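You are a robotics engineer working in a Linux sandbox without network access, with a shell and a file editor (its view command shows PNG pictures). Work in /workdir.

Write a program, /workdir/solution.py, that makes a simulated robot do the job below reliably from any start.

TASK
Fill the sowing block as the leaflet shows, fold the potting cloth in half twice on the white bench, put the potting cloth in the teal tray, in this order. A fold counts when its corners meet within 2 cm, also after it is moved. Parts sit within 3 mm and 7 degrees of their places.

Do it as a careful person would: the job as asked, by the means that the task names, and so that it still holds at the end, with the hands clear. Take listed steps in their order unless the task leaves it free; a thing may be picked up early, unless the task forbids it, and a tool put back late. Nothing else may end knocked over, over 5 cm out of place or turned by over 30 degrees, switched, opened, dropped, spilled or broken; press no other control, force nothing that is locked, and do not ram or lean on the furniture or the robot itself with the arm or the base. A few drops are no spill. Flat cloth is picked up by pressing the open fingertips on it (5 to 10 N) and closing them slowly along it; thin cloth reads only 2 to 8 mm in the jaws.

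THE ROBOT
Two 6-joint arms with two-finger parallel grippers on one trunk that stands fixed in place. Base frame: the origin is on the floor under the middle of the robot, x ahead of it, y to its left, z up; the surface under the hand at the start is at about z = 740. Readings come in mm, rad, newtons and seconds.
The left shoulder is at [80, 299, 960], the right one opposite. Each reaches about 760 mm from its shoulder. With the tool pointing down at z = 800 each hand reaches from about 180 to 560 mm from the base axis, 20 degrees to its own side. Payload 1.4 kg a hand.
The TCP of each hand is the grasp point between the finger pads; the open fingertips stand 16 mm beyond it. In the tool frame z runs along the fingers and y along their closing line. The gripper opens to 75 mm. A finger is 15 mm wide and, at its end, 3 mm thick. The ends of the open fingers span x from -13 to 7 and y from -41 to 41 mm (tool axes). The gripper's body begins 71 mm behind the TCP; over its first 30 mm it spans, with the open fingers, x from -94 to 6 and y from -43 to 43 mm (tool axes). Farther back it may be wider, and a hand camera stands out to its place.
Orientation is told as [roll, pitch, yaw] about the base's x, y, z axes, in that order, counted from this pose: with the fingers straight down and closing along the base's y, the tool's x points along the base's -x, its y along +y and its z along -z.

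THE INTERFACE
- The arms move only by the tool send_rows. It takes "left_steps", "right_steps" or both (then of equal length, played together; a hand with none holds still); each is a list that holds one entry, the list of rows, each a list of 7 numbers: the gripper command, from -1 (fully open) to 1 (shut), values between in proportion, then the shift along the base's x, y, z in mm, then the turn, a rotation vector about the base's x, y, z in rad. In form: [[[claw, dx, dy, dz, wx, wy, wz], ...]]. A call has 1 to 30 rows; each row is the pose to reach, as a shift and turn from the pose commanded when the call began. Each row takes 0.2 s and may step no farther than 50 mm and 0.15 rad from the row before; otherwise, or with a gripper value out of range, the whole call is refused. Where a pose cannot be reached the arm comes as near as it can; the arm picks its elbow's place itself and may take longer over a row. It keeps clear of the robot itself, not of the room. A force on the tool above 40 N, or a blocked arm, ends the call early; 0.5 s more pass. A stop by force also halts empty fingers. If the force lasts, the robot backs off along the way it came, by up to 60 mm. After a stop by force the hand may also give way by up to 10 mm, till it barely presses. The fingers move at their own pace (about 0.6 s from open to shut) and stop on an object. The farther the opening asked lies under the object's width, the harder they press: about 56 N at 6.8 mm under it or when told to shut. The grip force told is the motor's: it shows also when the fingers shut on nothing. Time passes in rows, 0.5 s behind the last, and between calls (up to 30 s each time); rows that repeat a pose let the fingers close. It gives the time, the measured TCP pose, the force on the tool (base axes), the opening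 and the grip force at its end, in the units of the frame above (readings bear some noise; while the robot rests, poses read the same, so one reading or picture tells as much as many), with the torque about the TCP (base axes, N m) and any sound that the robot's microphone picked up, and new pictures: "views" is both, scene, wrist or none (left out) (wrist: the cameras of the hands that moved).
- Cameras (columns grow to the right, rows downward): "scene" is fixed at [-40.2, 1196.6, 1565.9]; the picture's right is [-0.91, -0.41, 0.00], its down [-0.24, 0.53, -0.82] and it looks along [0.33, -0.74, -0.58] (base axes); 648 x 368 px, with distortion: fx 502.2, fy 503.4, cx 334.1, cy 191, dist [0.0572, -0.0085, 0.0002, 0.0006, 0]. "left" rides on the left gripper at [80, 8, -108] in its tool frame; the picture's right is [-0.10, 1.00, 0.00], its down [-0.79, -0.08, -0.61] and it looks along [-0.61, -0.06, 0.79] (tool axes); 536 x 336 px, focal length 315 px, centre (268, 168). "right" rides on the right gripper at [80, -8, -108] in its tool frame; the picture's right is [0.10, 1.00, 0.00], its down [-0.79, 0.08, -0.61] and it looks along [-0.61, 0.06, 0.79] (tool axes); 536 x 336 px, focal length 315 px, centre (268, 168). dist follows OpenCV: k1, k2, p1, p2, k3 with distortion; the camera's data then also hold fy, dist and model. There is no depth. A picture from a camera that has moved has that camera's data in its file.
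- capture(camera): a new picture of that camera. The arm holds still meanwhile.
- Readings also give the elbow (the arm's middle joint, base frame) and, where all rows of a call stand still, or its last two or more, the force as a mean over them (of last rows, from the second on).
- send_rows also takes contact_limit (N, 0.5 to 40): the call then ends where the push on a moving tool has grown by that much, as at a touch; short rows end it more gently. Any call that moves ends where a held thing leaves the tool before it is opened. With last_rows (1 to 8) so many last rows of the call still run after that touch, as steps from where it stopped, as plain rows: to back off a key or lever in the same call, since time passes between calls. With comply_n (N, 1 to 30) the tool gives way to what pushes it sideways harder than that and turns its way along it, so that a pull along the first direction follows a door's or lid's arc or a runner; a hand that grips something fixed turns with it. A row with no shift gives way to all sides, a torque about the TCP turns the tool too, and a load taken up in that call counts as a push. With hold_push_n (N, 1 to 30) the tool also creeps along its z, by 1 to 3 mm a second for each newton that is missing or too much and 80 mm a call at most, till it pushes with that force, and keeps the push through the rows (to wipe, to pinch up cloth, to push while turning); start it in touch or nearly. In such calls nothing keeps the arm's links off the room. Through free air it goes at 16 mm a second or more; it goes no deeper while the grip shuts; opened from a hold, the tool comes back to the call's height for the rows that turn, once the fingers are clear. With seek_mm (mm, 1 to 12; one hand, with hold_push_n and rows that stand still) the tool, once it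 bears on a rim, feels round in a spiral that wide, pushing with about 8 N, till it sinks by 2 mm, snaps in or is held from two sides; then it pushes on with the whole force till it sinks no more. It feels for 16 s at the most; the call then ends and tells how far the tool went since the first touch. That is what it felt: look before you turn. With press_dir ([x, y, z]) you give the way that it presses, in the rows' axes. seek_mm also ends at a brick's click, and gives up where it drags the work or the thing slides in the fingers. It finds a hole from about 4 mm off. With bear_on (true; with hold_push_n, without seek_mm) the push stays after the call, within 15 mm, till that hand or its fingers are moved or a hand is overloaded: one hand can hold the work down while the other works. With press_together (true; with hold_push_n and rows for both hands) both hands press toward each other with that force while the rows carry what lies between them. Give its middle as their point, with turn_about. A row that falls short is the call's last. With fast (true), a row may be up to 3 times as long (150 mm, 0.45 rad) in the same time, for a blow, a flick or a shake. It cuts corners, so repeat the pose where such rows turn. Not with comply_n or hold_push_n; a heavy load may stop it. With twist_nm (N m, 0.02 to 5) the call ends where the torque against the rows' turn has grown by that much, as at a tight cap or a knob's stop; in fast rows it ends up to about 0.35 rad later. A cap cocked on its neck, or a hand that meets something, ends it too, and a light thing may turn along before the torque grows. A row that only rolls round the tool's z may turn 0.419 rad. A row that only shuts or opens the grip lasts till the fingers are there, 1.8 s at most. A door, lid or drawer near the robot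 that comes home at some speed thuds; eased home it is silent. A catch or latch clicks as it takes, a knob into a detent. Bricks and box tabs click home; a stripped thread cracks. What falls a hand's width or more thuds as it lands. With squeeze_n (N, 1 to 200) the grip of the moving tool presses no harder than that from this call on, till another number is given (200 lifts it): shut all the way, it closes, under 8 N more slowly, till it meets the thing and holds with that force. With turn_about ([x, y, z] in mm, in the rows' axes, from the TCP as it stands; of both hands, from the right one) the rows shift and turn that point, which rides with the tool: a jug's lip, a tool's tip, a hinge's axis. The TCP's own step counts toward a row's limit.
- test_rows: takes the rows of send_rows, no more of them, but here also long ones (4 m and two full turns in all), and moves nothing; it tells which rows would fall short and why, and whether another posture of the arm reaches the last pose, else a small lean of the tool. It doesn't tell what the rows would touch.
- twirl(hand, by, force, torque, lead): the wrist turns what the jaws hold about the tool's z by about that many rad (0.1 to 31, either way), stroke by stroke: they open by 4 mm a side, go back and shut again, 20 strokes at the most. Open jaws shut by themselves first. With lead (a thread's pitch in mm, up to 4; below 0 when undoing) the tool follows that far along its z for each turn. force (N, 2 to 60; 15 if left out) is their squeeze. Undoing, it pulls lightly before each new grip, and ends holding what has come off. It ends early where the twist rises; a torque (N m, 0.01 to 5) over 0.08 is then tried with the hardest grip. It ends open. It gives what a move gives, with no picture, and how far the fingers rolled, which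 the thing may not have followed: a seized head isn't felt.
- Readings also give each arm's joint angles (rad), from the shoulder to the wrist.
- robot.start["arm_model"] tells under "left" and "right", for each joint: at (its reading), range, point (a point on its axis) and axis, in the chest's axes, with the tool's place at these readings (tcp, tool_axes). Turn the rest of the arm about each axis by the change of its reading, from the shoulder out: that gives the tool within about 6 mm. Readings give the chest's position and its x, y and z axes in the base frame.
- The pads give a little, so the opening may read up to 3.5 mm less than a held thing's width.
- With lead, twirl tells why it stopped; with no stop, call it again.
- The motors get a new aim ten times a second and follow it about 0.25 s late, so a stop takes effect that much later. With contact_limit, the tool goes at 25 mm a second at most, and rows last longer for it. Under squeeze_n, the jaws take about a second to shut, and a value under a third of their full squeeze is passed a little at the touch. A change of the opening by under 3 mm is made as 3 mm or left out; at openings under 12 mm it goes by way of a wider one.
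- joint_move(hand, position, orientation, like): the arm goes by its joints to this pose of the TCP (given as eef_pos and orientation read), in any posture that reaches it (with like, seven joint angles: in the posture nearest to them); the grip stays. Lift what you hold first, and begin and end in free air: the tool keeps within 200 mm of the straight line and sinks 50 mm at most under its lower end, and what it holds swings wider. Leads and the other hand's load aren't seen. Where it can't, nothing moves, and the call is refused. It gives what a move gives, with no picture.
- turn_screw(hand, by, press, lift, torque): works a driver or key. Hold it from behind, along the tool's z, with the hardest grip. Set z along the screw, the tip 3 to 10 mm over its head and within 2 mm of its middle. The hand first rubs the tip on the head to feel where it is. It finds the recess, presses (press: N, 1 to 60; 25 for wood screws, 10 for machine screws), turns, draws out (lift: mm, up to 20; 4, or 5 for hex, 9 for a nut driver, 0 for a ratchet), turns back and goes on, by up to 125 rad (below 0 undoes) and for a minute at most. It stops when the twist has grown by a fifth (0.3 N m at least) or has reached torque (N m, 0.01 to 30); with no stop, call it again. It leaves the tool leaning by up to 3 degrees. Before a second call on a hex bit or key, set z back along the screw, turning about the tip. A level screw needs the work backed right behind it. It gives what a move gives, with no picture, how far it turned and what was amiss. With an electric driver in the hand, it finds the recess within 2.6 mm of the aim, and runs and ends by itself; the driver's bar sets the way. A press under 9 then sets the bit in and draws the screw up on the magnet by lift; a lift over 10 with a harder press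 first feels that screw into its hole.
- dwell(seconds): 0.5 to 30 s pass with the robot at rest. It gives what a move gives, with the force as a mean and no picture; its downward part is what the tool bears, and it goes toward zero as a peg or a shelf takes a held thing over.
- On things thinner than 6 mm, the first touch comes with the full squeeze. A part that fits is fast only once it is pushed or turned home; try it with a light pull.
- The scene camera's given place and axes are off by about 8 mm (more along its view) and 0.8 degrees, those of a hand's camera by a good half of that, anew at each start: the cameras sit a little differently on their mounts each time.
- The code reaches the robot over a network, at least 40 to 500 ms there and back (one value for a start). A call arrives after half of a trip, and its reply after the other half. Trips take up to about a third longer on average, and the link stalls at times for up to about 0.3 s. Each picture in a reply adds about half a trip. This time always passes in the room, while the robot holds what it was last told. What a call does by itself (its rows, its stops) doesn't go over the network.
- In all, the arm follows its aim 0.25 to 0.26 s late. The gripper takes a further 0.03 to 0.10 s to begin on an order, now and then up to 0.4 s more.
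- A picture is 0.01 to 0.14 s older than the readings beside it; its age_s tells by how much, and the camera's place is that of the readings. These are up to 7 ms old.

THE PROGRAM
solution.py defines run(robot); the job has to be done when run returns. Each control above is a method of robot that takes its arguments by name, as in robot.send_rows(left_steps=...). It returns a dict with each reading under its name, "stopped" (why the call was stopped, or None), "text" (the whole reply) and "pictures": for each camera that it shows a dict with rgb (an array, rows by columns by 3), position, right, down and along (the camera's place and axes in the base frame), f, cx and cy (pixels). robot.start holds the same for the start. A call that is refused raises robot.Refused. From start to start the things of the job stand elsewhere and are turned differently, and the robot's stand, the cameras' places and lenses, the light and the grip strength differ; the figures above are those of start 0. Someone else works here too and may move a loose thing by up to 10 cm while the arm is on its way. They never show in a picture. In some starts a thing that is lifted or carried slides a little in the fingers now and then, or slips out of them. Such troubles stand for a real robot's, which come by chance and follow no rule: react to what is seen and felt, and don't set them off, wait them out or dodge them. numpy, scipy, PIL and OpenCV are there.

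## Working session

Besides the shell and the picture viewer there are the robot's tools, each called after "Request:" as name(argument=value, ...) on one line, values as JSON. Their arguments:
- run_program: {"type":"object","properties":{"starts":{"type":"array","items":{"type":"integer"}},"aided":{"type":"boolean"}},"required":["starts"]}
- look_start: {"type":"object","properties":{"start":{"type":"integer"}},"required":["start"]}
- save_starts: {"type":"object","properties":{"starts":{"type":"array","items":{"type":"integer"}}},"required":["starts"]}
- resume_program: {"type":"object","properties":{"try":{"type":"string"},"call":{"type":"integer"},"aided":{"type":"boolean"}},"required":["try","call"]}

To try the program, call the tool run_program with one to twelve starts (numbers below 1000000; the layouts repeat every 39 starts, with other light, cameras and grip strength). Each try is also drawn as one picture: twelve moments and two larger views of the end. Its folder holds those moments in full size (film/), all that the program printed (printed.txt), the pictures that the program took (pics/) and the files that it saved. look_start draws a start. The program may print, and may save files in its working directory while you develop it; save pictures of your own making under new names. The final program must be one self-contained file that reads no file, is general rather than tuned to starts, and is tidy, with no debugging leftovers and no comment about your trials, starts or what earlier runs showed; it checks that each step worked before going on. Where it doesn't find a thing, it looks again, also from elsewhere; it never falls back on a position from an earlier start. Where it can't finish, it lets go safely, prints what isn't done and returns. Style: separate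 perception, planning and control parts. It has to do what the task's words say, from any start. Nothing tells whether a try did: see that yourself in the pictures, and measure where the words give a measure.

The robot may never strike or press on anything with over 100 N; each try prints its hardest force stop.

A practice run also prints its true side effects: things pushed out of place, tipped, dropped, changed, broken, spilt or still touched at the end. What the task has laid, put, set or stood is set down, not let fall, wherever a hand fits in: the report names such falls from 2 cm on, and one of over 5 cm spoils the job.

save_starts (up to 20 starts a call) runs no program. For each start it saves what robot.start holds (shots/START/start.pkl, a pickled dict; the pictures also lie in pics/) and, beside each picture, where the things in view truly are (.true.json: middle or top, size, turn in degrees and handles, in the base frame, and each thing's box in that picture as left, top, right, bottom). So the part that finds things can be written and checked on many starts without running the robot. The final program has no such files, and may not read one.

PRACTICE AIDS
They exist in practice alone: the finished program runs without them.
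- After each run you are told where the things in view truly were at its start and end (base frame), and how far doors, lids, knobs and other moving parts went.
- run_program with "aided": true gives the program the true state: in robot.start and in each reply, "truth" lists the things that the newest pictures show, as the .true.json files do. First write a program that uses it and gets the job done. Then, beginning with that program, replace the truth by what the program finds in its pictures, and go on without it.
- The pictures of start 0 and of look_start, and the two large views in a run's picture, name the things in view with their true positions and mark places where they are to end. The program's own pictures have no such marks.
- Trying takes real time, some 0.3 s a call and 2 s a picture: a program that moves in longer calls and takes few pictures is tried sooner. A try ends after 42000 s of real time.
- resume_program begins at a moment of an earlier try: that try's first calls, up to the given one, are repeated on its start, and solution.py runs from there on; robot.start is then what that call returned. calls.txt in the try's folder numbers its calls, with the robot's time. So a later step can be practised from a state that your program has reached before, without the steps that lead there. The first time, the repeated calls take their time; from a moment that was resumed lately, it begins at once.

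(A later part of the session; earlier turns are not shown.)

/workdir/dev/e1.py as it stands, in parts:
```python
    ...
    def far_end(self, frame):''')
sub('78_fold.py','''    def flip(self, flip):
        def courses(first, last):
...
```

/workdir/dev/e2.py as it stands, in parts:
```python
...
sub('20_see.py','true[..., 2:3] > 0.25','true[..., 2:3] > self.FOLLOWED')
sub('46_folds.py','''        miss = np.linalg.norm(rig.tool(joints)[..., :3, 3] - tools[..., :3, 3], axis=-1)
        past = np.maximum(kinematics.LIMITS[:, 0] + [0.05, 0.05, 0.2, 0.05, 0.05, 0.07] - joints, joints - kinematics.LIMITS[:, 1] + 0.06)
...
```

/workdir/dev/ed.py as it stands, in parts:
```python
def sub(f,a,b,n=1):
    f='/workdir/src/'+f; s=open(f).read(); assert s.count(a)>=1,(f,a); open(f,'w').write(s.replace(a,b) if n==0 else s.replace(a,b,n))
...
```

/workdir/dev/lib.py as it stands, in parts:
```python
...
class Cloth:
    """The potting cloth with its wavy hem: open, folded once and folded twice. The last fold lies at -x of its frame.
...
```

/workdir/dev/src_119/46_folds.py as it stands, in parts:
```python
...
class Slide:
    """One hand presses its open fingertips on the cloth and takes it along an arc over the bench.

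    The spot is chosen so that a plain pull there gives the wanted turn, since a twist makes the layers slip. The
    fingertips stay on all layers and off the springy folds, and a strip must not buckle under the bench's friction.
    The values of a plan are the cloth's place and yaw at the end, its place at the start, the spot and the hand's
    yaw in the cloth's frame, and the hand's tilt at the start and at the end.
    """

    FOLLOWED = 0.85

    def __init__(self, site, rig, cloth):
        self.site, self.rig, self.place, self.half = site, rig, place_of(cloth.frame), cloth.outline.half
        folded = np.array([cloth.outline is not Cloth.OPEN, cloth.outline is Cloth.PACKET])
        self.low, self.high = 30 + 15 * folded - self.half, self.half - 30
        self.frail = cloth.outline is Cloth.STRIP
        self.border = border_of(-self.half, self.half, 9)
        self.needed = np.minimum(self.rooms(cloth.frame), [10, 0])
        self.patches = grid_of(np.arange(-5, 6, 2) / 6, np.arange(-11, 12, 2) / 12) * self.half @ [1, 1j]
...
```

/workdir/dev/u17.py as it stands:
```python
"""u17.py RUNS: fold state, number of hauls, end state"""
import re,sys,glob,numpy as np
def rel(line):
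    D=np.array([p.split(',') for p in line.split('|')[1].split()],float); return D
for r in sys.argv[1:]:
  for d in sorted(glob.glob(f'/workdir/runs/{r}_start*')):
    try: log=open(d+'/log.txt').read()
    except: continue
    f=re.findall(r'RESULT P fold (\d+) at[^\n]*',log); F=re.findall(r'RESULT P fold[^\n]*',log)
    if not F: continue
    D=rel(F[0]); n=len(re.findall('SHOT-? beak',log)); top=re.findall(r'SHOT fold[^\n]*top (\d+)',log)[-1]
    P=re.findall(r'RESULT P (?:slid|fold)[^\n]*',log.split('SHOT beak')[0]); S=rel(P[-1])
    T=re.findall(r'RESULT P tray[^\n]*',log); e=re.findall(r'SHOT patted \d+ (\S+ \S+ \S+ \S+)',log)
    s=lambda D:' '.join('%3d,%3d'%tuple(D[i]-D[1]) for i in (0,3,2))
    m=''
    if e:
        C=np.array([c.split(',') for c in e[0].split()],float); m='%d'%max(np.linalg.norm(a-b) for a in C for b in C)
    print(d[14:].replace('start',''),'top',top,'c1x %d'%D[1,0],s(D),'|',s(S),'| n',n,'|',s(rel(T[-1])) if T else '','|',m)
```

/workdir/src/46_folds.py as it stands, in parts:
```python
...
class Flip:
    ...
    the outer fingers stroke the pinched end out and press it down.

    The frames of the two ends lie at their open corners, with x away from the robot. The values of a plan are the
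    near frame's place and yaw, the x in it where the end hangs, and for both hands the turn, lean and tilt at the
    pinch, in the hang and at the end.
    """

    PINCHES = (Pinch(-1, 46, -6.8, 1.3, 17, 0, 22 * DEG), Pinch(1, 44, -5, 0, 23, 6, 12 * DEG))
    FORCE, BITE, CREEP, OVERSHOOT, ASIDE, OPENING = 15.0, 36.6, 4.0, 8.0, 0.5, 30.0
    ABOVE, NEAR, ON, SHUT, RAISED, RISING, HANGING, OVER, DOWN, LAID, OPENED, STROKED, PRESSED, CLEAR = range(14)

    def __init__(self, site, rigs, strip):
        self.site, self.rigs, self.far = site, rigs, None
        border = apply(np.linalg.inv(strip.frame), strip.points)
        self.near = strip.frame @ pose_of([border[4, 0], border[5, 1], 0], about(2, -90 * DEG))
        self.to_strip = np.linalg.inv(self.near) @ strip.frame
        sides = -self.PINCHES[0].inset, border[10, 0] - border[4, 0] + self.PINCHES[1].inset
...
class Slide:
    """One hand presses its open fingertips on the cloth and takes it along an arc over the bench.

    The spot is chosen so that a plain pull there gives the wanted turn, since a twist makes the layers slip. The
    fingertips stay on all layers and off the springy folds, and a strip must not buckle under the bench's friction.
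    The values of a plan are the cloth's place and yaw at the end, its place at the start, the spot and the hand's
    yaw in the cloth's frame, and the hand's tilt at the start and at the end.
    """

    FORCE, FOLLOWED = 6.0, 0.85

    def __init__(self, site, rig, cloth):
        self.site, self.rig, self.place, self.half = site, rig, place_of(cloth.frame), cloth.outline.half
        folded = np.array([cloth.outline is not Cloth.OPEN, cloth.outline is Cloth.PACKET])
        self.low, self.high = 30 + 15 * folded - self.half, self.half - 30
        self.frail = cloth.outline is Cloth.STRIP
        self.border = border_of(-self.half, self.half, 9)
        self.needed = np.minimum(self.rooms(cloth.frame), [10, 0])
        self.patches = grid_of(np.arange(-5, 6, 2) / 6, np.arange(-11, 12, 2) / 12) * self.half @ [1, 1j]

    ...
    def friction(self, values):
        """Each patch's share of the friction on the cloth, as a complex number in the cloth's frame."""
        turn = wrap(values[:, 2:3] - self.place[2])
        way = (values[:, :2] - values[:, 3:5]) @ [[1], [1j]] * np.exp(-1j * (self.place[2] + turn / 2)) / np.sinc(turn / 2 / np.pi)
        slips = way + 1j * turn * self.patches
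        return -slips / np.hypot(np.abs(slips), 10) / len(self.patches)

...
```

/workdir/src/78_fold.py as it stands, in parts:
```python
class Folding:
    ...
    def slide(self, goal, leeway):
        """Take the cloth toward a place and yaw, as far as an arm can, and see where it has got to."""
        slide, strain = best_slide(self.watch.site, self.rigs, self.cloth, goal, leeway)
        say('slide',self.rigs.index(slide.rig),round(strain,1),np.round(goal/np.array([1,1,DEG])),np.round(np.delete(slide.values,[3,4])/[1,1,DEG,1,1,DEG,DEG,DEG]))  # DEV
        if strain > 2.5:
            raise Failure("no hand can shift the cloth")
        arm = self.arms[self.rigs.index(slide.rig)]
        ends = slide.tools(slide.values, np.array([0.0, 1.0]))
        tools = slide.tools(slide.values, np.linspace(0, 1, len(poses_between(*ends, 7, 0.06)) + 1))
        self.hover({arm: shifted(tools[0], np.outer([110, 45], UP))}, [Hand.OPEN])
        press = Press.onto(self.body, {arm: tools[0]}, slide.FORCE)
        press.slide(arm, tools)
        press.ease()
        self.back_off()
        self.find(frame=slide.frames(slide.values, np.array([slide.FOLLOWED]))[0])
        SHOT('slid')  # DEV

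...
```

```bash
cd /workdir/dev && cat > e.py <<'E'
from ed import *
sub('46_folds.py',"    FORCE, FOLLOWED = 6.0, 0.85\n","    FOLLOWED = 0.85\n")
sub('46_folds.py',"        self.frail = cloth.outline is Cloth.STRIP\n","        self.frail, self.force = cloth.outline is Cloth.STRIP, 1.0 if cloth.outline is Cloth.PACKET else 6.0\n")
sub('46_folds.py',"""since a twist makes the layers slip. The
    fingertips stay on all layers and off the springy folds, and a strip must not buckle under the bench's friction.
""","""since a twist makes the layers slip, the
    more so the harder a packet is pressed. The fingertips stay on all layers and off the springy folds, and a strip
    must not buckle under the bench's friction.
""")
sub('78_fold.py',"slide.FORCE","slide.force")
E
PYTHONPATH=. python3 e.py; python3 u17.py 095 096 100 117 119 120 > /tmp/a; wc -l /tmp/a; grep -v "n 1 \|n 0" /tmp/a; echo; python3 u17.py 119
```

```text
64 /tmp/a
095_88 top 28 c1x 77 -15, 30  -2, 19  -3, 16 | -18, 32  -1, 20  -3, 17 | n 2 |  -6, 30  14, 17  -6, 17 | 31
096_126 top 33 c1x 55  22,  2  24, -3   0,  5 |  21,  4  24, -2   0,  5 | n 6 |  | 
096_151 top 34 c1x 69   4, -3   5, -7   3,  2 |   1, -3   4, -8   3,  2 | n 3 |   2,  0   6, -8   3,  1 | 14
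100_145 top 27 c1x 76 -17, 12  -6, -1  -3,  7 | -16, 13  -5, -2  -1,  7 | n 4 | -32, 19 -18,  2   1,  7 | 39
100_157 top 26 c1x 77 -15, 16 -13, -1  -7, 15 | -15, 16 -13, -1  -8, 14 | n 5 | -72, 40 -36,  2 -27, 16 | 82
100_176 top 27 c1x 72   1,  1   2, -5   3,  3 |   0,  1   2, -5   3,  3 | n 2 |   3,  2   4, -4   4,  2 | 13
117_274 top 32 c1x 79 -21, 21  -5, 13 -10, 16 | -23, 24  -6, 13  -9, 16 | n 4 | -33, 27  -4, 13  -9, 16 | 43
117_279 top 31 c1x 74  -7,  4   1,  2   6,  3 |  -8,  4   0,  2   5,  3 | n 2 | -20,  9  -4,  0   2,  3 | 27
117_287 top 33 c1x 77 -13,  5  -5, -4   3,  1 | -14,  9  -5, -4   3,  2 | n 5 | -57, 14 -12,-18   2,  1 | 61
117_288 top 27 c1x 77  -8,  2  -4, -7   2,  5 | -10,  1  -4, -7   2,  4 | n 9 |  | 
117_291 top 27 c1x 76  -3,  2   1, -3   2,  3 |  -4,  2  -1, -2   1,  2 | n 3 | -26, 13  -3, -4   1,  1 | 31
120_337 top 34 c1x 72   1,  2   4, -4   3,  2 |   2,  1   5, -5   4,  1 | n 2 |   3,  5   6, -3   3,  2 | 14
120_338 top 33 c1x 75  -3, -3   0, -8   0,  2 |  -4, -2   1, -9   1,  2 | n 4 | -30,  8  -2, -9   1,  1 | 33
120_343 top 27 c1x 71   3,-10   3,  1   3,  3 |   0, -6   3,  1   2,  3 | n 2 |   3,  0   7,  0   4,  3 | 14
120_345 top 29 c1x 73  -1,  2   3, -4   4,  2 |  -3,  4   3, -2   3,  4 | n 2 |   5,  4   6, -3   5,  2 | 14

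119_314 top 39 c1x 69   3, -2   6, -7   3,  2 |   3, -2   6, -7   4,  1 | n 1 |   4,  1   9, -7   5,  1 | 16
119_315 top 31 c1x 67   3,  4   7, -6   4,  2 |   3,  4   8, -4   4,  2 | n 1 |   2,  6   8, -4   5,  2 | 16
119_316 top 25 c1x 74  -2, -1   4, -4   4,  1 |  -4, -1   4, -4   4,  1 | n 1 |   1,  4   7, -1   5,  0 | 13
119_320 top 25 c1x 69   7, -4   7, -4   3,  2 |   3, -1   6, -4   2,  3 | n 1 |   5,  2   8, -5   4,  2 | 14
119_323 top 36 c1x 73  -3,  1   3, -4   3,  2 |  -2,  1   3, -5   5,  2 | n 1 |   3,  2   7, -5   5,  1 | 15
119_325 top 31 c1x 68   4,  4   6, -3   3,  4 |   5,  3   7, -4   4,  3 | n 1 |   4,  6   7, -3   4,  3 | 15
119_328 top 24 c1x 72   4,  0   5, -7   5,  2 |   4,  1   7, -6   6,  2 | n 1 |   6,  3   8, -6   6,  1 | 15
119_329 top 26 c1x 71  -2,  7   5,  1   4,  3 |  -3,  6   4,  1   3,  3 | n 1 |   2,  9   5,  3   3,  2 | 16
119_333 top 27 c1x 74   0,  1   3, -7   2,  3 |   0,  1   3, -7   3,  3 | n 1 |   5,  3   6, -6   5,  3 | 14
119_334 top 42 c1x 74  -6, 10   2,  3  -2,  6 |  -6, 10   1,  3  -3,  6 | n 1 |  -2, 13   5,  5   2,  5 | 17
```

```bash
cd /workdir; grep -l -i fence dev/*.py | head; sed -n 1,110p src/60_control.py
```

```text
# ======================================================================================================
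# Control
# ======================================================================================================

class Arm:
    """One arm's readings and commands. The command leads the wanted joints by the lag that friction causes.

    The load is a list of hulls in the tool frame.
    """

    FRICTION = np.array([1.5, 4.0, 2.0, 0.7, 1.0, 1.2]) / 1000
    STIFFNESS = np.array([80.0, 80.0, 80.0, 12.0, 12.0, 12.0]) * 1000

    def __init__(self, start, side):
        self.side, self.rig = side, Rig(start, side)
        self.kinematics = self.rig.kinematics
        self.touching = True
        self.read(start)
        self.take_stock()
        self.opening, self.load = self.gap, []

    def read(self, reply):
        self.joints = self.kinematics.inverse(read_pose(reply, self.side))
        self.gap = reply[self.side + "_finger_gap"]
        self.force = np.array(reply[self.side + "_contact_force"])
        if not self.touching:
            self.lag = self.command - self.joints

    def take_stock(self):
        """Go on from where the arm stands, as the robot does after a call that ended early."""
        self.command, self.lag, self.drift = self.joints, np.zeros(6), np.zeros(6)

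    @property
    def pose(self):
        return self.rig.tool(self.joints)

    @property
    def balls(self):
        return arm_balls(self.kinematics, self.joints)

    @property
    def wanted(self):
        return self.command - self.lag

    @property
    def goal(self):
        return self.rig.tool(self.wanted)

    def bearing(self, joints, force):
        """How far the soft joints must be led past their values for the fingertips to press down with a force."""
        def height(values):
            return apply(self.kinematics.forward(values), Hand.TIP * UP)[..., 2]

        return force * (height(joints)[..., None] - height(joints[..., None, :] + 1e-4 * np.eye(6))) / 1e-4 / self.STIFFNESS

    def rows(self, commands, gaps):
        origin = self.kinematics.forward(self.command)
        return [[float(np.clip(1 - 2 * gap / Hand.OPEN, -1, 1)), *map(float, twist_between(origin, pose))]
                for pose, gap in zip(self.kinematics.forward(commands), gaps)]


class Body:
    """Moves the arms and takes their pictures."""

    def __init__(self, robot):
        self.robot = robot
        self.left, self.right = self.arms = Arm(robot.start, "left"), Arm(robot.start, "right")

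    def other(self, arm):
        return self.right if arm is self.left else self.left

    def read(self, reply):
        for arm in self.arms:
            arm.read(reply)
        return reply

    @staticmethod
    def in_rows(ways):
        """The ways at one length, with joint values put in where a step is too long for a row."""
        count = max(len(way) for way in ways.values())
        full = np.array([np.r_[[arm.wanted], way, np.repeat(way[-1:], count - len(way), 0)] for arm, way in ways.items()])
        poses = np.array([arm.kinematics.forward(way + arm.lag) for arm, way in zip(ways, full)])
        steps = twist_between(poses[:, :-1].reshape(-1, 4, 4), poses[:, 1:].reshape(-1, 4, 4)).reshape(len(ways), count, 2, 3)
        parts = (np.linalg.norm(steps, axis=3) / [44, 0.135]).max((0, 2)).astype(int) + 1
        full = np.concatenate([np.linspace(full[:, k], full[:, k + 1], part + 1)[1:] for k, part in enumerate(parts)])
        ways = {arm: full[:, k] for k, arm in enumerate(ways)}
        return (ways, count) if len(full) == count else Body.in_rows(ways)

    def play(self, ways, gaps=None, rest=0, touching=False, **options):
        """Lead arms through wanted joint values while their fingers go evenly to new gaps.

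        Tells whether all rows ran. In free air the lag is measured anew at the end.
        """
        ways, count = self.in_rows(ways)
        tracks = {}
        for arm, way in ways.items():
            way = np.r_[way, np.repeat(way[-1:], rest, 0)]
            ahead = way[np.minimum(np.arange(len(way)) + 1, len(way) - 1)] - np.r_[[arm.wanted], way[:-1]]
            lags = []
            for step in ahead:
                drift = np.where(np.abs(step) > 0.0004, np.sign(step), arm.drift)
                arm.lag, arm.drift = arm.lag + arm.FRICTION * (drift - arm.drift), drift
                lags.append(arm.lag)
            gap = (gaps or {}).get(arm, arm.opening)
            tracks[arm] = way + lags, np.interp(np.arange(1, len(way) + 1), [0, count], [arm.opening, gap])
        for first in range(0, count + rest, 30):
            part = {arm: (commands[first:first + 30], widths[first:first + 30]) for arm, (commands, widths) in tracks.items()}
            steps = {arm.side + "_steps": [arm.rows(*part[arm])] for arm in part}
```

```bash
cd /workdir/dev && cat > e.py <<'E'
from ed import *
sub('46_folds.py',"15.0, 36.6, 4.0, 8.0, 0.5, 30.0","15.0, 36.6, 4.0, 9.0, 1.5, 30.0")
E
PYTHONPATH=. python3 e.py; ./build.sh final; cd ..; wc solution.py; grep -n "say(\|SHOT\|mark(\|DEV\|traceback\|pickle\|open(" solution.py; awk 'length>150' solution.py | wc -l; python3 -m pyflakes solution.py 2>&1 | head; sed -n 1,40p solution.py
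```

```text
  2721  16956 142152 solution.py
1
python3.13: No module named pyflakes
"""Fill the sowing block, fold the potting cloth twice and put it in the teal tray.

Lengths are in mm and angles in rad. Poses are 4x4 matrices, in the base frame unless said otherwise.
The file runs from geometry and the models of the things through perception, planning and control to the job.
"""
import itertools
from dataclasses import dataclass
from functools import partial

import cv2
import numpy as np
from scipy.optimize import least_squares
from scipy.spatial.transform import Rotation

DEG = np.pi / 180
UP = np.array([0.0, 0.0, 1.0])


class Failure(Exception):
    """A step that did not work."""


class Setback(Failure):
    """A failure after which the step can be tried again."""


# ======================================================================================================
# Geometry
# ======================================================================================================

def rot(vector):
    return Rotation.from_rotvec(vector).as_matrix()


def rotvec(matrix):
    return Rotation.from_matrix(matrix).as_rotvec()


def unit(vectors):
    return vectors / np.maximum(np.linalg.norm(vectors, axis=-1, keepdims=True), 1e-9)
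```

Request:
run_program(starts=[1000,1001,1002,1003,1004,1005,1006,1007,1008,1009,1010,1011])

```text
start 1000: the program ran to its end; ended at 1225 s after 664 calls; force stops 0; side effects: none; picture: runs/124_start1000/film.png
truly, at the start (base frame, mm): sowing block middle [549.0, 258.0, 754.0], turned -95.0 degrees; red seed tube middle [414.0, 220.0, 769.0], turned 160.0 degrees; yellow seed tube middle [340.0, 160.0, 769.0], turned -169.0 degrees; blue seed tube middle [234.0, 140.0, 769.0], turned -175.0 degrees; green seed tube middle [315.0, 351.0, 769.0], turned -44.0 degrees; purple seed tube middle [436.0, 353.0, 769.0], turned 176.0 degrees; soil tamper middle [378.0, 347.0, 775.0], turned -42.0 degrees; dust blower middle [493.0, 487.0, 782.0], turned -101.0 degrees; leaf brush middle [234.0, 203.0, 781.0], turned -132.0 degrees; dropper bottle middle [348.0, 209.0, 780.0], turned 173.0 degrees; seedling dibber middle [294.0, 126.0, 784.0], turned -138.0 degrees; potting cloth middle [478.0, -99.0, 741.0], its own corners [[302.0, 69.0, 742.0], [303.0, -255.0, 741.0], [646.0, -260.0, 741.0], [644.0, 64.0, 741.0]], 100% lying open; white bench top [548.0, -50.0, 740.0], turned -90.0 degrees; sowing leaflet middle [774.0, 198.0, 873.0], turned -89.0 degrees
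truly, at the end (base frame, mm): sowing block middle [549.0, 258.0, 754.0], turned -95.0 degrees; red seed tube middle [588.0, 357.0, 779.0], turned -151.0 degrees; blue seed tube middle [580.0, 255.0, 779.0], turned -87.0 degrees; green seed tube middle [574.0, 205.0, 779.0], turned -126.0 degrees; soil tamper middle [528.0, 362.0, 785.0], turned -24.0 degrees; potting cloth middle [505.0, -411.0, 749.0], its own corners [[408.0, -352.0, 757.0], [414.0, -356.0, 745.0], [412.0, -354.0, 747.0], [416.0, -347.0, 757.0]], 26% lying open; teal tray top [503.0, -412.0, 744.0], turned -76.0 degrees; teal tray middle [503.0, -412.0, 752.0], turned -76.0 degrees
Done: the block is filled, and the cloth lies in the tray, folded twice.

start 1001: the program ran to its end; ended at 1251 s after 671 calls; force stops 0; side effects: none; picture: runs/124_start1001/film.png
truly, at the start (base frame, mm): sowing block middle [670.0, 392.0, 754.0], turned -77.0 degrees; red seed tube middle [422.0, 353.0, 769.0], turned 99.0 degrees; yellow seed tube middle [535.0, 335.0, 769.0], turned -48.0 degrees; blue seed tube middle [477.0, 586.0, 769.0], turned 129.0 degrees; green seed tube middle [358.0, 495.0, 769.0], turned -179.0 degrees; purple seed tube middle [336.0, 143.0, 769.0], turned -19.0 degrees; soil tamper middle [442.0, 436.0, 775.0], turned -124.0 degrees; dust blower middle [525.0, 467.0, 782.0], turned -64.0 degrees; leaf brush middle [401.0, 277.0, 781.0], turned 61.0 degrees; dropper bottle middle [413.0, 550.0, 780.0], turned 178.0 degrees; seedling dibber middle [473.0, 296.0, 784.0], turned -129.0 degrees; potting cloth middle [560.0, 10.0, 741.0], its own corners [[373.0, 165.0, 742.0], [396.0, -158.0, 741.0], [739.0, -139.0, 741.0], [715.0, 184.0, 741.0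]], 100% lying open; white bench top [648.0, 50.0, 740.0], turned -90.0 degrees; teal tray top [475.0, -295.0, 744.0], turned -91.0 degrees; teal tray middle [475.0, -295.0, 752.0], turned -91.0 degrees
truly, at the end (base frame, mm): sowing block middle [670.0, 392.0, 754.0], turned -77.0 degrees; red seed tube middle [675.0, 498.0, 779.0], turned 99.0 degrees; yellow seed tube middle [688.0, 448.0, 779.0], turned -9.0 degrees; blue seed tube middle [698.0, 399.0, 779.0], turned 123.0 degrees; green seed tube middle [711.0, 349.0, 779.0], turned 153.0 degrees; purple seed tube middle [721.0, 299.0, 779.0], turned 31.0 degrees; soil tamper middle [618.0, 484.0, 785.0], turned -115.0 degrees; dust blower middle [629.0, 434.0, 792.0], turned -70.0 degrees; leaf brush middle [639.0, 385.0, 791.0], turned 83.0 degrees; dropper bottle middle [651.0, 335.0, 790.0], turned 147.0 degrees; seedling dibber middle [663.0, 286.0, 794.0], turned -140.0 degrees; potting cloth middle [467.0, -295.0, 749.0], its own corners [[379.0, -223.0, 758.0], [388.0, -226.0, 745.0], [384.0, -223.0, 747.0], [387.0, -221.0, 758.0]], 26% lying open; white bench top [648.0, 50.0, 740.0], turned -90.0 degrees; teal tray top [475.0, -295.0, 744.0], turned -91.0 degrees; teal tray middle [475.0, -295.0, 752.0], turned -91.0 degrees
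Done: the block is filled, and the cloth lies in the tray, folded twice.

start 1002: the program ran to its end; ended at 1151 s after 644 calls; force stops 0; side effects: none; picture: runs/124_start1002/film.png
truly, at the start (base frame, mm): sowing block middle [557.0, 412.0, 754.0], turned 93.0 degrees; red seed tube middle [377.0, 284.0, 769.0], turned -89.0 degrees; yellow seed tube middle [403.0, 365.0, 769.0], turned 11.0 degrees; blue seed tube middle [375.0, 538.0, 769.0], turned -178.0 degrees; green seed tube middle [289.0, 324.0, 769.0], turned 100.0 degrees; purple seed tube middle [571.0, 218.0, 769.0], turned -6.0 degrees; soil tamper middle [444.0, 559.0, 775.0], turned 8.0 degrees; dust blower middle [279.0, 478.0, 782.0], turned -90.0 degrees; leaf brush middle [443.0, 290.0, 781.0], turned -110.0 degrees; dropper bottle middle [368.0, 417.0, 780.0], turned -166.0 degrees; seedling dibber middle [308.0, 231.0, 784.0], turned -82.0 degrees; potting cloth middle [402.0, 34.0, 741.0], its own corners [[220.0, 195.0, 742.0], [233.0, -128.0, 741.0], [576.0, -120.0, 741.0], [562.0, 203.0, 741.0]], 100% lying open; white bench top [548.0, 50.0, 740.0], turned -90.0 degrees; teal tray top [436.0, -298.0, 744.0], turned -105.0 degrees; teal tray middle [436.0, -298.0, 752.0], turned -105.0 degrees
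truly, at the end (base frame, mm): sowing block middle [557.0, 412.0, 754.0], turned 93.0 degrees; red seed tube middle [534.0, 309.0, 779.0], turned -145.0 degrees; green seed tube middle [524.0, 461.0, 779.0], turned 135.0 degrees; purple seed tube middle [523.0, 513.0, 779.0], turned 29.0 degrees; dropper bottle middle [585.0, 465.0, 790.0], turned -120.0 degrees; seedling dibber middle [581.0, 515.0, 794.0], turned -14.0 degrees; potting cloth middle [431.0, -296.0, 749.0], its own corners [[372.0, -202.0, 758.0], [371.0, -208.0, 745.0], [373.0, -202.0, 747.0], [377.0, -199.0, 756.0]], 27% lying open; white bench top [548.0, 50.0, 740.0], turned -90.0 degrees; teal tray top [436.0, -298.0, 744.0], turned -105.0 degrees; teal tray middle [436.0, -298.0, 752.0], turned -105.0 degrees
Done: the block is filled, and the cloth lies in the tray, folded twice.

start 1003: the program ran to its end; ended at 1314 s after 650 calls; force stops 0; side effects: none; picture: runs/124_start1003/film.png
truly, at the start (base frame, mm): sowing block middle [558.0, 395.0, 754.0], turned -99.0 degrees; red seed tube middle [421.0, 480.0, 769.0], turned -165.0 degrees; yellow seed tube middle [397.0, 392.0, 769.0], turned -137.0 degrees; blue seed tube middle [281.0, 444.0, 769.0], turned 47.0 degrees; green seed tube middle [349.0, 450.0, 769.0], turned -18.0 degrees; purple seed tube middle [248.0, 369.0, 769.0], turned 97.0 degrees; soil tamper middle [422.0, 552.0, 775.0], turned -42.0 degrees; dust blower middle [350.0, 512.0, 782.0], turned -52.0 degrees; leaf brush middle [282.0, 235.0, 781.0], turned -146.0 degrees; dropper bottle middle [413.0, 306.0, 780.0], turned -49.0 degrees; seedling dibber middle [295.0, 314.0, 784.0], turned -9.0 degrees; potting cloth middle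 [457.0, 26.0, 741.0], its own corners [[272.0, 184.0, 742.0], [291.0, -139.0, 741.0], [633.0, -125.0, 741.0], [614.0, 198.0, 741.0]], 100% lying open; white bench top [548.0, 50.0, 740.0], turned -90.0 degrees; teal tray top [482.0, -309.0, 744.0], turned -113.0 degrees
truly, at the end (base frame, mm): sowing block middle [558.0, 395.0, 754.0], turned -99.0 degrees; red seed tube middle [604.0, 491.0, 779.0], turned -152.0 degrees; yellow seed tube middle [596.0, 440.0, 779.0], turned -117.0 degrees; blue seed tube middle [588.0, 391.0, 779.0], turned -16.0 degrees; green seed tube middle [580.0, 340.0, 779.0], turned -51.0 degrees; purple seed tube middle [572.0, 290.0, 779.0], turned 26.0 degrees; soil tamper middle [545.0, 501.0, 785.0], turned -54.0 degrees; dust blower middle [537.0, 450.0, 792.0], turned -70.0 degrees; leaf brush middle [527.0, 399.0, 791.0], turned -27.0 degrees; dropper bottle middle [520.0, 349.0, 790.0], turned 16.0 degrees; seedling dibber middle [512.0, 299.0, 794.0], turned -21.0 degrees; potting cloth middle [473.0, -310.0, 749.0], its own corners [[425.0, -206.0, 758.0], [426.0, -214.0, 745.0], [426.0, -209.0, 747.0], [434.0, -208.0, 756.0]], 27% lying open; white bench top [548.0, 50.0, 740.0], turned -90.0 degrees; teal tray top [482.0, -309.0, 744.0], turned -113.0 degrees; teal tray middle [482.0, -309.0, 752.0], turned -113.0 degrees
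Done: the block is filled, and the cloth lies in the tray, folded twice.

start 1004: the program ran to its end; ended at 1012 s after 620 calls; force stops 0; side effects: none; picture: runs/124_start1004/film.png
truly, at the start (base frame, mm): sowing block middle [637.0, 342.0, 754.0], turned 97.0 degrees; red seed tube middle [397.0, 334.0, 769.0], turned -167.0 degrees; yellow seed tube middle [481.0, 250.0, 769.0], turned -12.0 degrees; blue seed tube middle [505.0, 405.0, 769.0], turned -85.0 degrees; green seed tube middle [359.0, 245.0, 769.0], turned 8.0 degrees; purple seed tube middle [490.0, 174.0, 769.0], turned 57.0 degrees; soil tamper middle [513.0, 461.0, 775.0], turned -177.0 degrees; dust blower middle [489.0, 547.0, 782.0], turned -145.0 degrees; leaf brush middle [295.0, 200.0, 781.0], turned -11.0 degrees; dropper bottle middle [313.0, 475.0, 780.0], turned 128.0 degrees; seedling dibber middle [335.0, 401.0, 784.0], turned -1.0 degrees; potting cloth middle [460.0, -25.0, 741.0], its own corners [[270.0, 127.0, 742.0], [299.0, -195.0, 741.0], [641.0, -171.0, 741.0], [612.0, 151.0, 741.0]], 100% lying open; white bench top [598.0, 0.0, 740.0], turned -90.0 degrees; teal tray top [571.0, -371.0, 744.0], turned -63.0 degrees
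truly, at the end (base frame, mm): sowing block middle [637.0, 342.0, 754.0], turned 97.0 degrees; green seed tube middle [602.0, 390.0, 779.0], turned 27.0 degrees; purple seed tube middle [596.0, 439.0, 779.0], turned 89.0 degrees; seedling dibber middle [654.0, 446.0, 794.0], turned -36.0 degrees; potting cloth middle [579.0, -372.0, 749.0], its own corners [[475.0, -331.0, 759.0], [478.0, -338.0, 745.0], [475.0, -333.0, 747.0], [479.0, -323.0, 757.0]], 27% lying open; teal tray top [571.0, -371.0, 744.0], turned -63.0 degrees; teal tray middle [571.0, -371.0, 752.0], turned -63.0 degrees
Done: the block is filled, and the cloth lies in the tray, folded twice.

start 1005: the program ran to its end; ended at 1736 s after 943 calls; force stops 0; side effects: none; picture: runs/124_start1005/film.png
truly, at the start (base frame, mm): sowing block middle [552.0, 238.0, 754.0], turned -86.0 degrees; red seed tube middle [283.0, 139.0, 769.0], turned -175.0 degrees; yellow seed tube middle [307.0, 356.0, 769.0], turned -33.0 degrees; blue seed tube middle [349.0, 302.0, 769.0], turned -23.0 degrees; green seed tube middle [221.0, 277.0, 769.0], turned -140.0 degrees; purple seed tube middle [436.0, 447.0, 769.0], turned 103.0 degrees; soil tamper middle [375.0, 125.0, 775.0], turned -121.0 degrees; dust blower middle [440.0, 375.0, 782.0], turned -112.0 degrees; leaf brush middle [372.0, 508.0, 781.0], turned -68.0 degrees; dropper bottle middle [287.0, 218.0, 780.0], turned -93.0 degrees; seedling dibber middle [404.0, 199.0, 784.0], turned 92.0 degrees; potting cloth middle [474.0, -86.0, 741.0], its own corners [[271.0, 48.0, 742.0], [330.0, -271.0, 741.0], [667.0, -215.0, 741.0], [609.0, 104.0, 741.0]], 100% lying open; white bench top [548.0, -50.0, 740.0],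 turned -90.0 degrees; teal tray top [526.0, -365.0, 744.0], turned -91.0 degrees
truly, at the end (base frame, mm): sowing block middle [552.0, 238.0, 754.0], turned -86.0 degrees; yellow seed tube middle [578.0, 292.0, 779.0], turned -37.0 degrees; blue seed tube middle [583.0, 240.0, 779.0], turned -30.0 degrees; green seed tube middle [586.0, 189.0, 779.0], turned -73.0 degrees; purple seed tube middle [590.0, 138.0, 779.0], turned 64.0 degrees; leaf brush middle [522.0, 237.0, 791.0], turned 170.0 degrees; dropper bottle middle [526.0, 185.0, 790.0], turned -108.0 degrees; seedling dibber middle [528.0, 135.0, 794.0], turned 88.0 degrees; potting cloth middle [498.0, -5.0, 749.0], its own corners [[470.0, 103.0, 746.0], [574.0, 0.0, 741.0], [486.0, 121.0, 741.0], [499.0, 101.0, 758.0]], 27% lying open; white bench top [548.0, -50.0, 740.0], turned -90.0 degrees; teal tray top [575.0, -217.0, 744.0], turned -127.0 degrees
Stopped: the cloth does not get into the tray. Not done: put the cloth in the teal tray.

start 1006: the program ran to its end; ended at 1189 s after 605 calls; force stops 0; side effects: none; picture: runs/124_start1006/film.png
truly, at the start (base frame, mm): sowing block middle [596.0, 343.0, 754.0], turned 101.0 degrees; red seed tube middle [472.0, 524.0, 769.0], turned 47.0 degrees; yellow seed tube middle [306.0, 419.0, 769.0], turned -1.0 degrees; blue seed tube middle [308.0, 194.0, 769.0], turned -108.0 degrees; green seed tube middle [474.0, 291.0, 769.0], turned -165.0 degrees; purple seed tube middle [376.0, 411.0, 769.0], turned -29.0 degrees; soil tamper middle [438.0, 395.0, 775.0], turned 122.0 degrees; dust blower middle [404.0, 498.0, 782.0], turned 6.0 degrees; leaf brush middle [399.0, 334.0, 781.0], turned 62.0 degrees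; dropper bottle middle [406.0, 238.0, 780.0], turned -133.0 degrees; seedling dibber middle [347.0, 274.0, 784.0], turned -96.0 degrees; potting cloth middle [504.0, -36.0, 741.0], its own corners [[322.0, 125.0, 742.0], [335.0, -198.0, 741.0], [677.0, -191.0, 741.0], [664.0, 132.0, 741.0]], 100% lying open; white bench top [598.0, 0.0, 740.0], turned -90.0 degrees; teal tray top [477.0, -388.0, 744.0], turned -67.0 degrees
truly, at the end (base frame, mm): sowing block middle [596.0, 343.0, 754.0], turned 101.0 degrees; red seed tube middle [587.0, 237.0, 779.0], turned -9.0 degrees; yellow seed tube middle [576.0, 287.0, 779.0], turned -97.0 degrees; purple seed tube middle [548.0, 438.0, 779.0], turned -2.0 degrees; soil tamper middle [645.0, 249.0, 785.0], turned 103.0 degrees; seedling dibber middle [606.0, 449.0, 794.0], turned -65.0 degrees; potting cloth middle [473.0, -386.0, 749.0], its own corners [[368.0, -347.0, 758.0], [372.0, -353.0, 745.0], [369.0, -348.0, 747.0], [372.0, -343.0, 757.0]], 27% lying open; white bench top [598.0, 0.0, 740.0], turned -90.0 degrees; teal tray top [477.0, -388.0, 744.0], turned -67.0 degrees; teal tray middle [477.0, -388.0, 752.0], turned -67.0 degrees; black point tile middle [301.0, 906.0, 766.0], turned -90.0 degrees
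Done: the block is filled, and the cloth lies in the tray, folded twice.

start 1007: the program ran to its end; ended at 974 s after 598 calls; force stops 0; side effects: none; picture: runs/124_start1007/film.png
truly, at the start (base frame, mm): sowing block middle [576.0, 399.0, 754.0], turned -86.0 degrees; red seed tube middle [435.0, 478.0, 769.0], turned 51.0 degrees; yellow seed tube middle [441.0, 312.0, 769.0], turned -67.0 degrees; blue seed tube middle [466.0, 382.0, 769.0], turned -130.0 degrees; green seed tube middle [589.0, 213.0, 769.0], turned -178.0 degrees; purple seed tube middle [359.0, 183.0, 769.0], turned 157.0 degrees; soil tamper middle [312.0, 345.0, 775.0], turned -56.0 degrees; dust blower middle [350.0, 254.0, 782.0], turned -99.0 degrees; leaf brush middle [474.0, 194.0, 781.0], turned 16.0 degrees; dropper bottle middle [364.0, 441.0, 780.0], turned -143.0 degrees; seedling dibber middle [312.0, 403.0, 784.0], turned -117.0 degrees; potting cloth middle [510.0, -30.0, 741.0], its own corners [[328.0, 131.0, 742.0], [341.0, -192.0, 741.0], [683.0, -185.0, 741.0], [670.0, 138.0, 741.0]], 100% lying open; white bench top [598.0, 0.0, 740.0], turned -90.0 degrees; teal tray top [563.0, -353.0, 744.0], turned -95.0 degrees
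truly, at the end (base frame, mm): sowing block middle [576.0, 399.0, 754.0], turned -85.0 degrees; red seed tube middle [598.0, 503.0, 779.0], turned 96.0 degrees; yellow seed tube middle [603.0, 453.0, 779.0], turned -13.0 degrees; blue seed tube middle [607.0, 402.0, 779.0], turned -131.0 degrees; green seed tube middle [610.0, 350.0, 779.0], turned -163.0 degrees; purple seed tube middle [615.0, 300.0, 779.0], turned 178.0 degrees; soil tamper middle [539.0, 499.0, 785.0], turned -53.0 degrees; dust blower middle [542.0, 447.0, 792.0], turned -73.0 degrees; leaf brush middle [546.0, 397.0, 791.0], turned 113.0 degrees; dropper bottle middle [551.0, 346.0, 790.0], turned -93.0 degrees; seedling dibber middle [554.0, 296.0, 794.0], turned -149.0 degrees; potting cloth middle [560.0, -357.0, 750.0], its own corners [[487.0, -272.0, 759.0], [490.0, -278.0, 745.0], [486.0, -275.0, 747.0], [494.0, -270.0, 757.0]], 26% lying open; white bench top [598.0, 0.0, 740.0], turned -90.0 degrees; teal tray top [563.0, -353.0, 744.0], turned -95.0 degrees; teal tray middle [563.0, -353.0, 752.0], turned -95.0 degrees; black point tile middle [301.0, 906.0, 766.0], turned -90.0 degrees
Done: the block is filled, and the cloth lies in the tray, folded twice.

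start 1008: the program ran to its end; ended at 1096 s after 655 calls; force stops 0; side effects: none; picture: runs/124_start1008/film.png
truly, at the start (base frame, mm): sowing block middle [576.0, 253.0, 754.0], turned -86.0 degrees; red seed tube middle [324.0, 252.0, 769.0], turned -116.0 degrees; yellow seed tube middle [380.0, 285.0, 769.0], turned -172.0 degrees; blue seed tube middle [505.0, 445.0, 769.0], turned 38.0 degrees; green seed tube middle [308.0, 136.0, 769.0], turned -43.0 degrees; purple seed tube middle [375.0, 171.0, 769.0], turned -159.0 degrees; soil tamper middle [225.0, 285.0, 775.0], turned 83.0 degrees; dust blower middle [436.0, 163.0, 782.0], turned -144.0 degrees; leaf brush middle [348.0, 477.0, 781.0], turned -149.0 degrees; dropper bottle middle [447.0, 285.0, 780.0], turned 69.0 degrees; seedling dibber middle [282.0, 446.0, 784.0], turned -59.0 degrees; potting cloth middle [468.0, -97.0, 741.0], its own corners [[287.0, 65.0, 742.0], [298.0, -258.0, 741.0], [641.0, -253.0, 741.0], [630.0, 71.0, 741.0]], 100% lying open; white bench top [548.0, -50.0, 740.0], turned -90.0 degrees
truly, at the end (base frame, mm): sowing block middle [576.0, 253.0, 754.0], turned -86.0 degrees; red seed tube middle [600.0, 355.0, 779.0], turned -89.0 degrees; potting cloth middle [384.0, -407.0, 749.0], its own corners [[301.0, -329.0, 757.0], [308.0, -334.0, 745.0], [305.0, -330.0, 747.0], [306.0, -326.0, 756.0]], 26% lying open; white bench top [548.0, -50.0, 740.0], turned -90.0 degrees; teal tray top [389.0, -402.0, 744.0], turned -95.0 degrees; teal tray middle [389.0, -402.0, 752.0], turned -95.0 degrees
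Done: the block is filled, and the cloth lies in the tray, folded twice.

start 1009: the program ran to its end; ended at 1071 s after 605 calls; force stops 0; side effects: none; picture: runs/124_start1009/film.png
truly, at the start (base frame, mm): sowing block middle [552.0, 298.0, 754.0], turned -108.0 degrees; red seed tube middle [350.0, 113.0, 769.0], turned -55.0 degrees; yellow seed tube middle [346.0, 356.0, 769.0], turned 138.0 degrees; blue seed tube middle [270.0, 115.0, 769.0], turned 20.0 degrees; green seed tube middle [519.0, 120.0, 769.0], turned 120.0 degrees; purple seed tube middle [293.0, 182.0, 769.0], turned 92.0 degrees; soil tamper middle [260.0, 336.0, 775.0], turned 61.0 degrees; dust blower middle [286.0, 239.0, 782.0], turned 53.0 degrees; leaf brush middle [413.0, 127.0, 781.0], turned -17.0 degrees; dropper bottle middle [404.0, 401.0, 780.0], turned 161.0 degrees; seedling dibber middle [260.0, 394.0, 784.0], turned -57.0 degrees; potting cloth middle [470.0, -95.0, 741.0], its own corners [[288.0, 67.0, 742.0], [300.0, -257.0, 741.0], [643.0, -250.0, 741.0], [630.0, 73.0, 741.0]], 100% lying open; white bench top [548.0, -50.0, 740.0], turned -90.0 degrees; teal tray top [488.0, -444.0, 744.0], turned -73.0 degrees
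truly, at the end (base frame, mm): sowing block middle [552.0, 298.0, 754.0], turned -108.0 degrees; red seed tube middle [613.0, 386.0, 779.0], turned -33.0 degrees; yellow seed tube middle [597.0, 337.0, 779.0], turned 168.0 degrees; soil tamper middle [555.0, 405.0, 785.0], turned -6.0 degrees; dust blower middle [541.0, 356.0, 792.0], turned 115.0 degrees; leaf brush middle [524.0, 307.0, 791.0], turned 81.0 degrees; potting cloth middle [492.0, -448.0, 749.0], its own corners [[393.0, -391.0, 757.0], [398.0, -399.0, 745.0], [395.0, -393.0, 747.0], [399.0, -388.0, 756.0]], 27% lying open; teal tray top [488.0, -444.0, 744.0], turned -73.0 degrees; teal tray middle [488.0, -444.0, 752.0], turned -73.0 degrees
Done: the block is filled, and the cloth lies in the tray, folded twice.

start 1010: the program ran to its end; ended at 1032 s after 624 calls; force stops 0; side effects: none; picture: runs/124_start1010/film.png
truly, at the start (base frame, mm): sowing block middle [615.0, 282.0, 754.0], turned -87.0 degrees; red seed tube middle [407.0, 166.0, 769.0], turned -108.0 degrees; yellow seed tube middle [448.0, 335.0, 769.0], turned 117.0 degrees; blue seed tube middle [468.0, 280.0, 769.0], turned -165.0 degrees; green seed tube middle [422.0, 436.0, 769.0], turned -95.0 degrees; purple seed tube middle [387.0, 318.0, 769.0], turned -21.0 degrees; soil tamper middle [352.0, 211.0, 775.0], turned 78.0 degrees; dust blower middle [475.0, 445.0, 782.0], turned 37.0 degrees; leaf brush middle [506.0, 138.0, 781.0], turned 80.0 degrees; dropper bottle middle [452.0, 113.0, 780.0], turned 25.0 degrees; seedling dibber middle [455.0, 224.0, 784.0], turned 104.0 degrees; potting cloth middle [503.0, -106.0, 741.0], its own corners [[317.0, 51.0, 742.0], [338.0, -272.0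, 741.0], [680.0, -256.0, 741.0], [659.0, 67.0, 741.0]], 100% lying open; white bench top [648.0, -50.0, 740.0], turned -90.0 degrees; teal tray top [642.0, -395.0, 744.0], turned -97.0 degrees
truly, at the end (base frame, mm): sowing block middle [615.0, 282.0, 754.0], turned -87.0 degrees; red seed tube middle [641.0, 385.0, 779.0], turned -87.0 degrees; yellow seed tube middle [643.0, 334.0, 779.0], turned 106.0 degrees; blue seed tube middle [646.0, 283.0, 779.0], turned -164.0 degrees; green seed tube middle [648.0, 233.0, 779.0], turned -102.0 degrees; purple seed tube middle [650.0, 181.0, 779.0], turned -25.0 degrees; soil tamper middle [579.0, 383.0, 785.0], turned 145.0 degrees; dust blower middle [582.0, 331.0, 792.0], turned 21.0 degrees; leaf brush middle [586.0, 281.0, 791.0], turned 39.0 degrees; dropper bottle middle [589.0, 229.0, 790.0], turned -46.0 degrees; seedling dibber middle [590.0, 179.0, 794.0], turned 102.0 degrees; potting cloth middle [640.0, -397.0, 749.0], its own corners [[578.0, -306.0, 757.0], [580.0, -311.0, 745.0], [580.0, -305.0, 747.0], [584.0, -300.0, 756.0]], 27% lying open; white bench top [648.0, -50.0, 740.0], turned -90.0 degrees; teal tray top [642.0, -395.0, 744.0], turned -97.0 degrees
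Done: the block is filled, and the cloth lies in the tray, folded twice.

start 1011: the program ran to its end; ended at 1178 s after 651 calls; force stops 0; side effects: none; picture: runs/124_start1011/film.png
truly, at the start (base frame, mm): sowing block middle [524.0, 271.0, 754.0], turned -84.0 degrees; red seed tube middle [383.0, 399.0, 769.0], turned -159.0 degrees; yellow seed tube middle [320.0, 288.0, 769.0], turned 5.0 degrees; blue seed tube middle [409.0, 105.0, 769.0], turned -79.0 degrees; green seed tube middle [193.0, 143.0, 769.0], turned 104.0 degrees; purple seed tube middle [233.0, 201.0, 769.0], turned 11.0 degrees; soil tamper middle [316.0, 351.0, 775.0], turned -52.0 degrees; dust blower middle [383.0, 463.0, 782.0], turned -12.0 degrees; leaf brush middle [327.0, 168.0, 781.0], turned 36.0 degrees; dropper bottle middle [381.0, 204.0, 780.0], turned 161.0 degrees; seedling dibber middle [255.0, 285.0, 784.0], turned -66.0 degrees; potting cloth middle [371.0, -94.0, 741.0], its own corners [[182.0, 59.0, 742.0], [209.0, -263.0, 741.0], [551.0, -241.0, 741.0], [524.0, 82.0, 741.0]], 100% lying open; white bench top [498.0, -50.0, 740.0], turned -90.0 degrees; sowing leaflet middle [720.0, 267.0, 873.0], turned -87.0 degrees; teal tray middle [344.0, -428.0, 752.0], turned -83.0 degrees
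truly, at the end (base frame, mm): sowing block middle [524.0, 271.0, 754.0], turned -84.0 degrees; red seed tube middle [544.0, 377.0, 779.0], turned -116.0 degrees; yellow seed tube middle [549.0, 326.0, 779.0], turned 110.0 degrees; blue seed tube middle [554.0, 275.0, 779.0], turned -53.0 degrees; green seed tube middle [559.0, 223.0, 779.0], turned 44.0 degrees; purple seed tube middle [565.0, 172.0, 779.0], turned 77.0 degrees; dust blower middle [490.0, 320.0, 792.0], turned -26.0 degrees; leaf brush middle [495.0, 269.0, 791.0], turned -12.0 degrees; dropper bottle middle [500.0, 217.0, 790.0], turned 97.0 degrees; seedling dibber middle [504.0, 168.0, 794.0], turned -18.0 degrees; potting cloth middle [337.0, -425.0, 749.0], its own corners [[238.0, -369.0, 760.0], [245.0, -374.0, 745.0], [242.0, -372.0, 747.0], [245.0, -364.0, 758.0]], 27% lying open; white bench top [498.0, -50.0, 740.0], turned -90.0 degrees; teal tray top [344.0, -428.0, 744.0], turned -83.0 degrees; teal tray middle [344.0, -428.0, 752.0], turned -83.0 degrees
Done: the block is filled, and the cloth lies in the tray, folded twice.
```

```bash
cd /workdir; cp solution.py dev/final_124.py; cp -r src dev/src_124; ls -d runs/*_start30 runs/*_start69 runs/*_start108 2>/dev/null | tr '\n' ' '; ls runs/124_start1005 runs/124_start1005/pics | head -20; ls runs/124_start1005/pics | wc -l
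```

```text
runs/018_start30 runs/020_start30 runs/024_start30 runs/026_start30 runs/029_start30 runs/030_start30 runs/084_start69 runs/086_start69 runs/087_start69 runs/088_start69 runs/089_start69 runs/090_start69 runs/091_start69 runs/092_start69 runs/093_start69 runs/094_start69 runs/124_start1005:
calls.txt
film
film.png
pics
printed.txt
solution.py

runs/124_start1005/pics:
000_left.json
000_left.png
000_right.json
000_right.png
000_scene.json
000_scene.png
005_left.json
005_left.png
009_left.json
009_left.png
012_left.json
450
```

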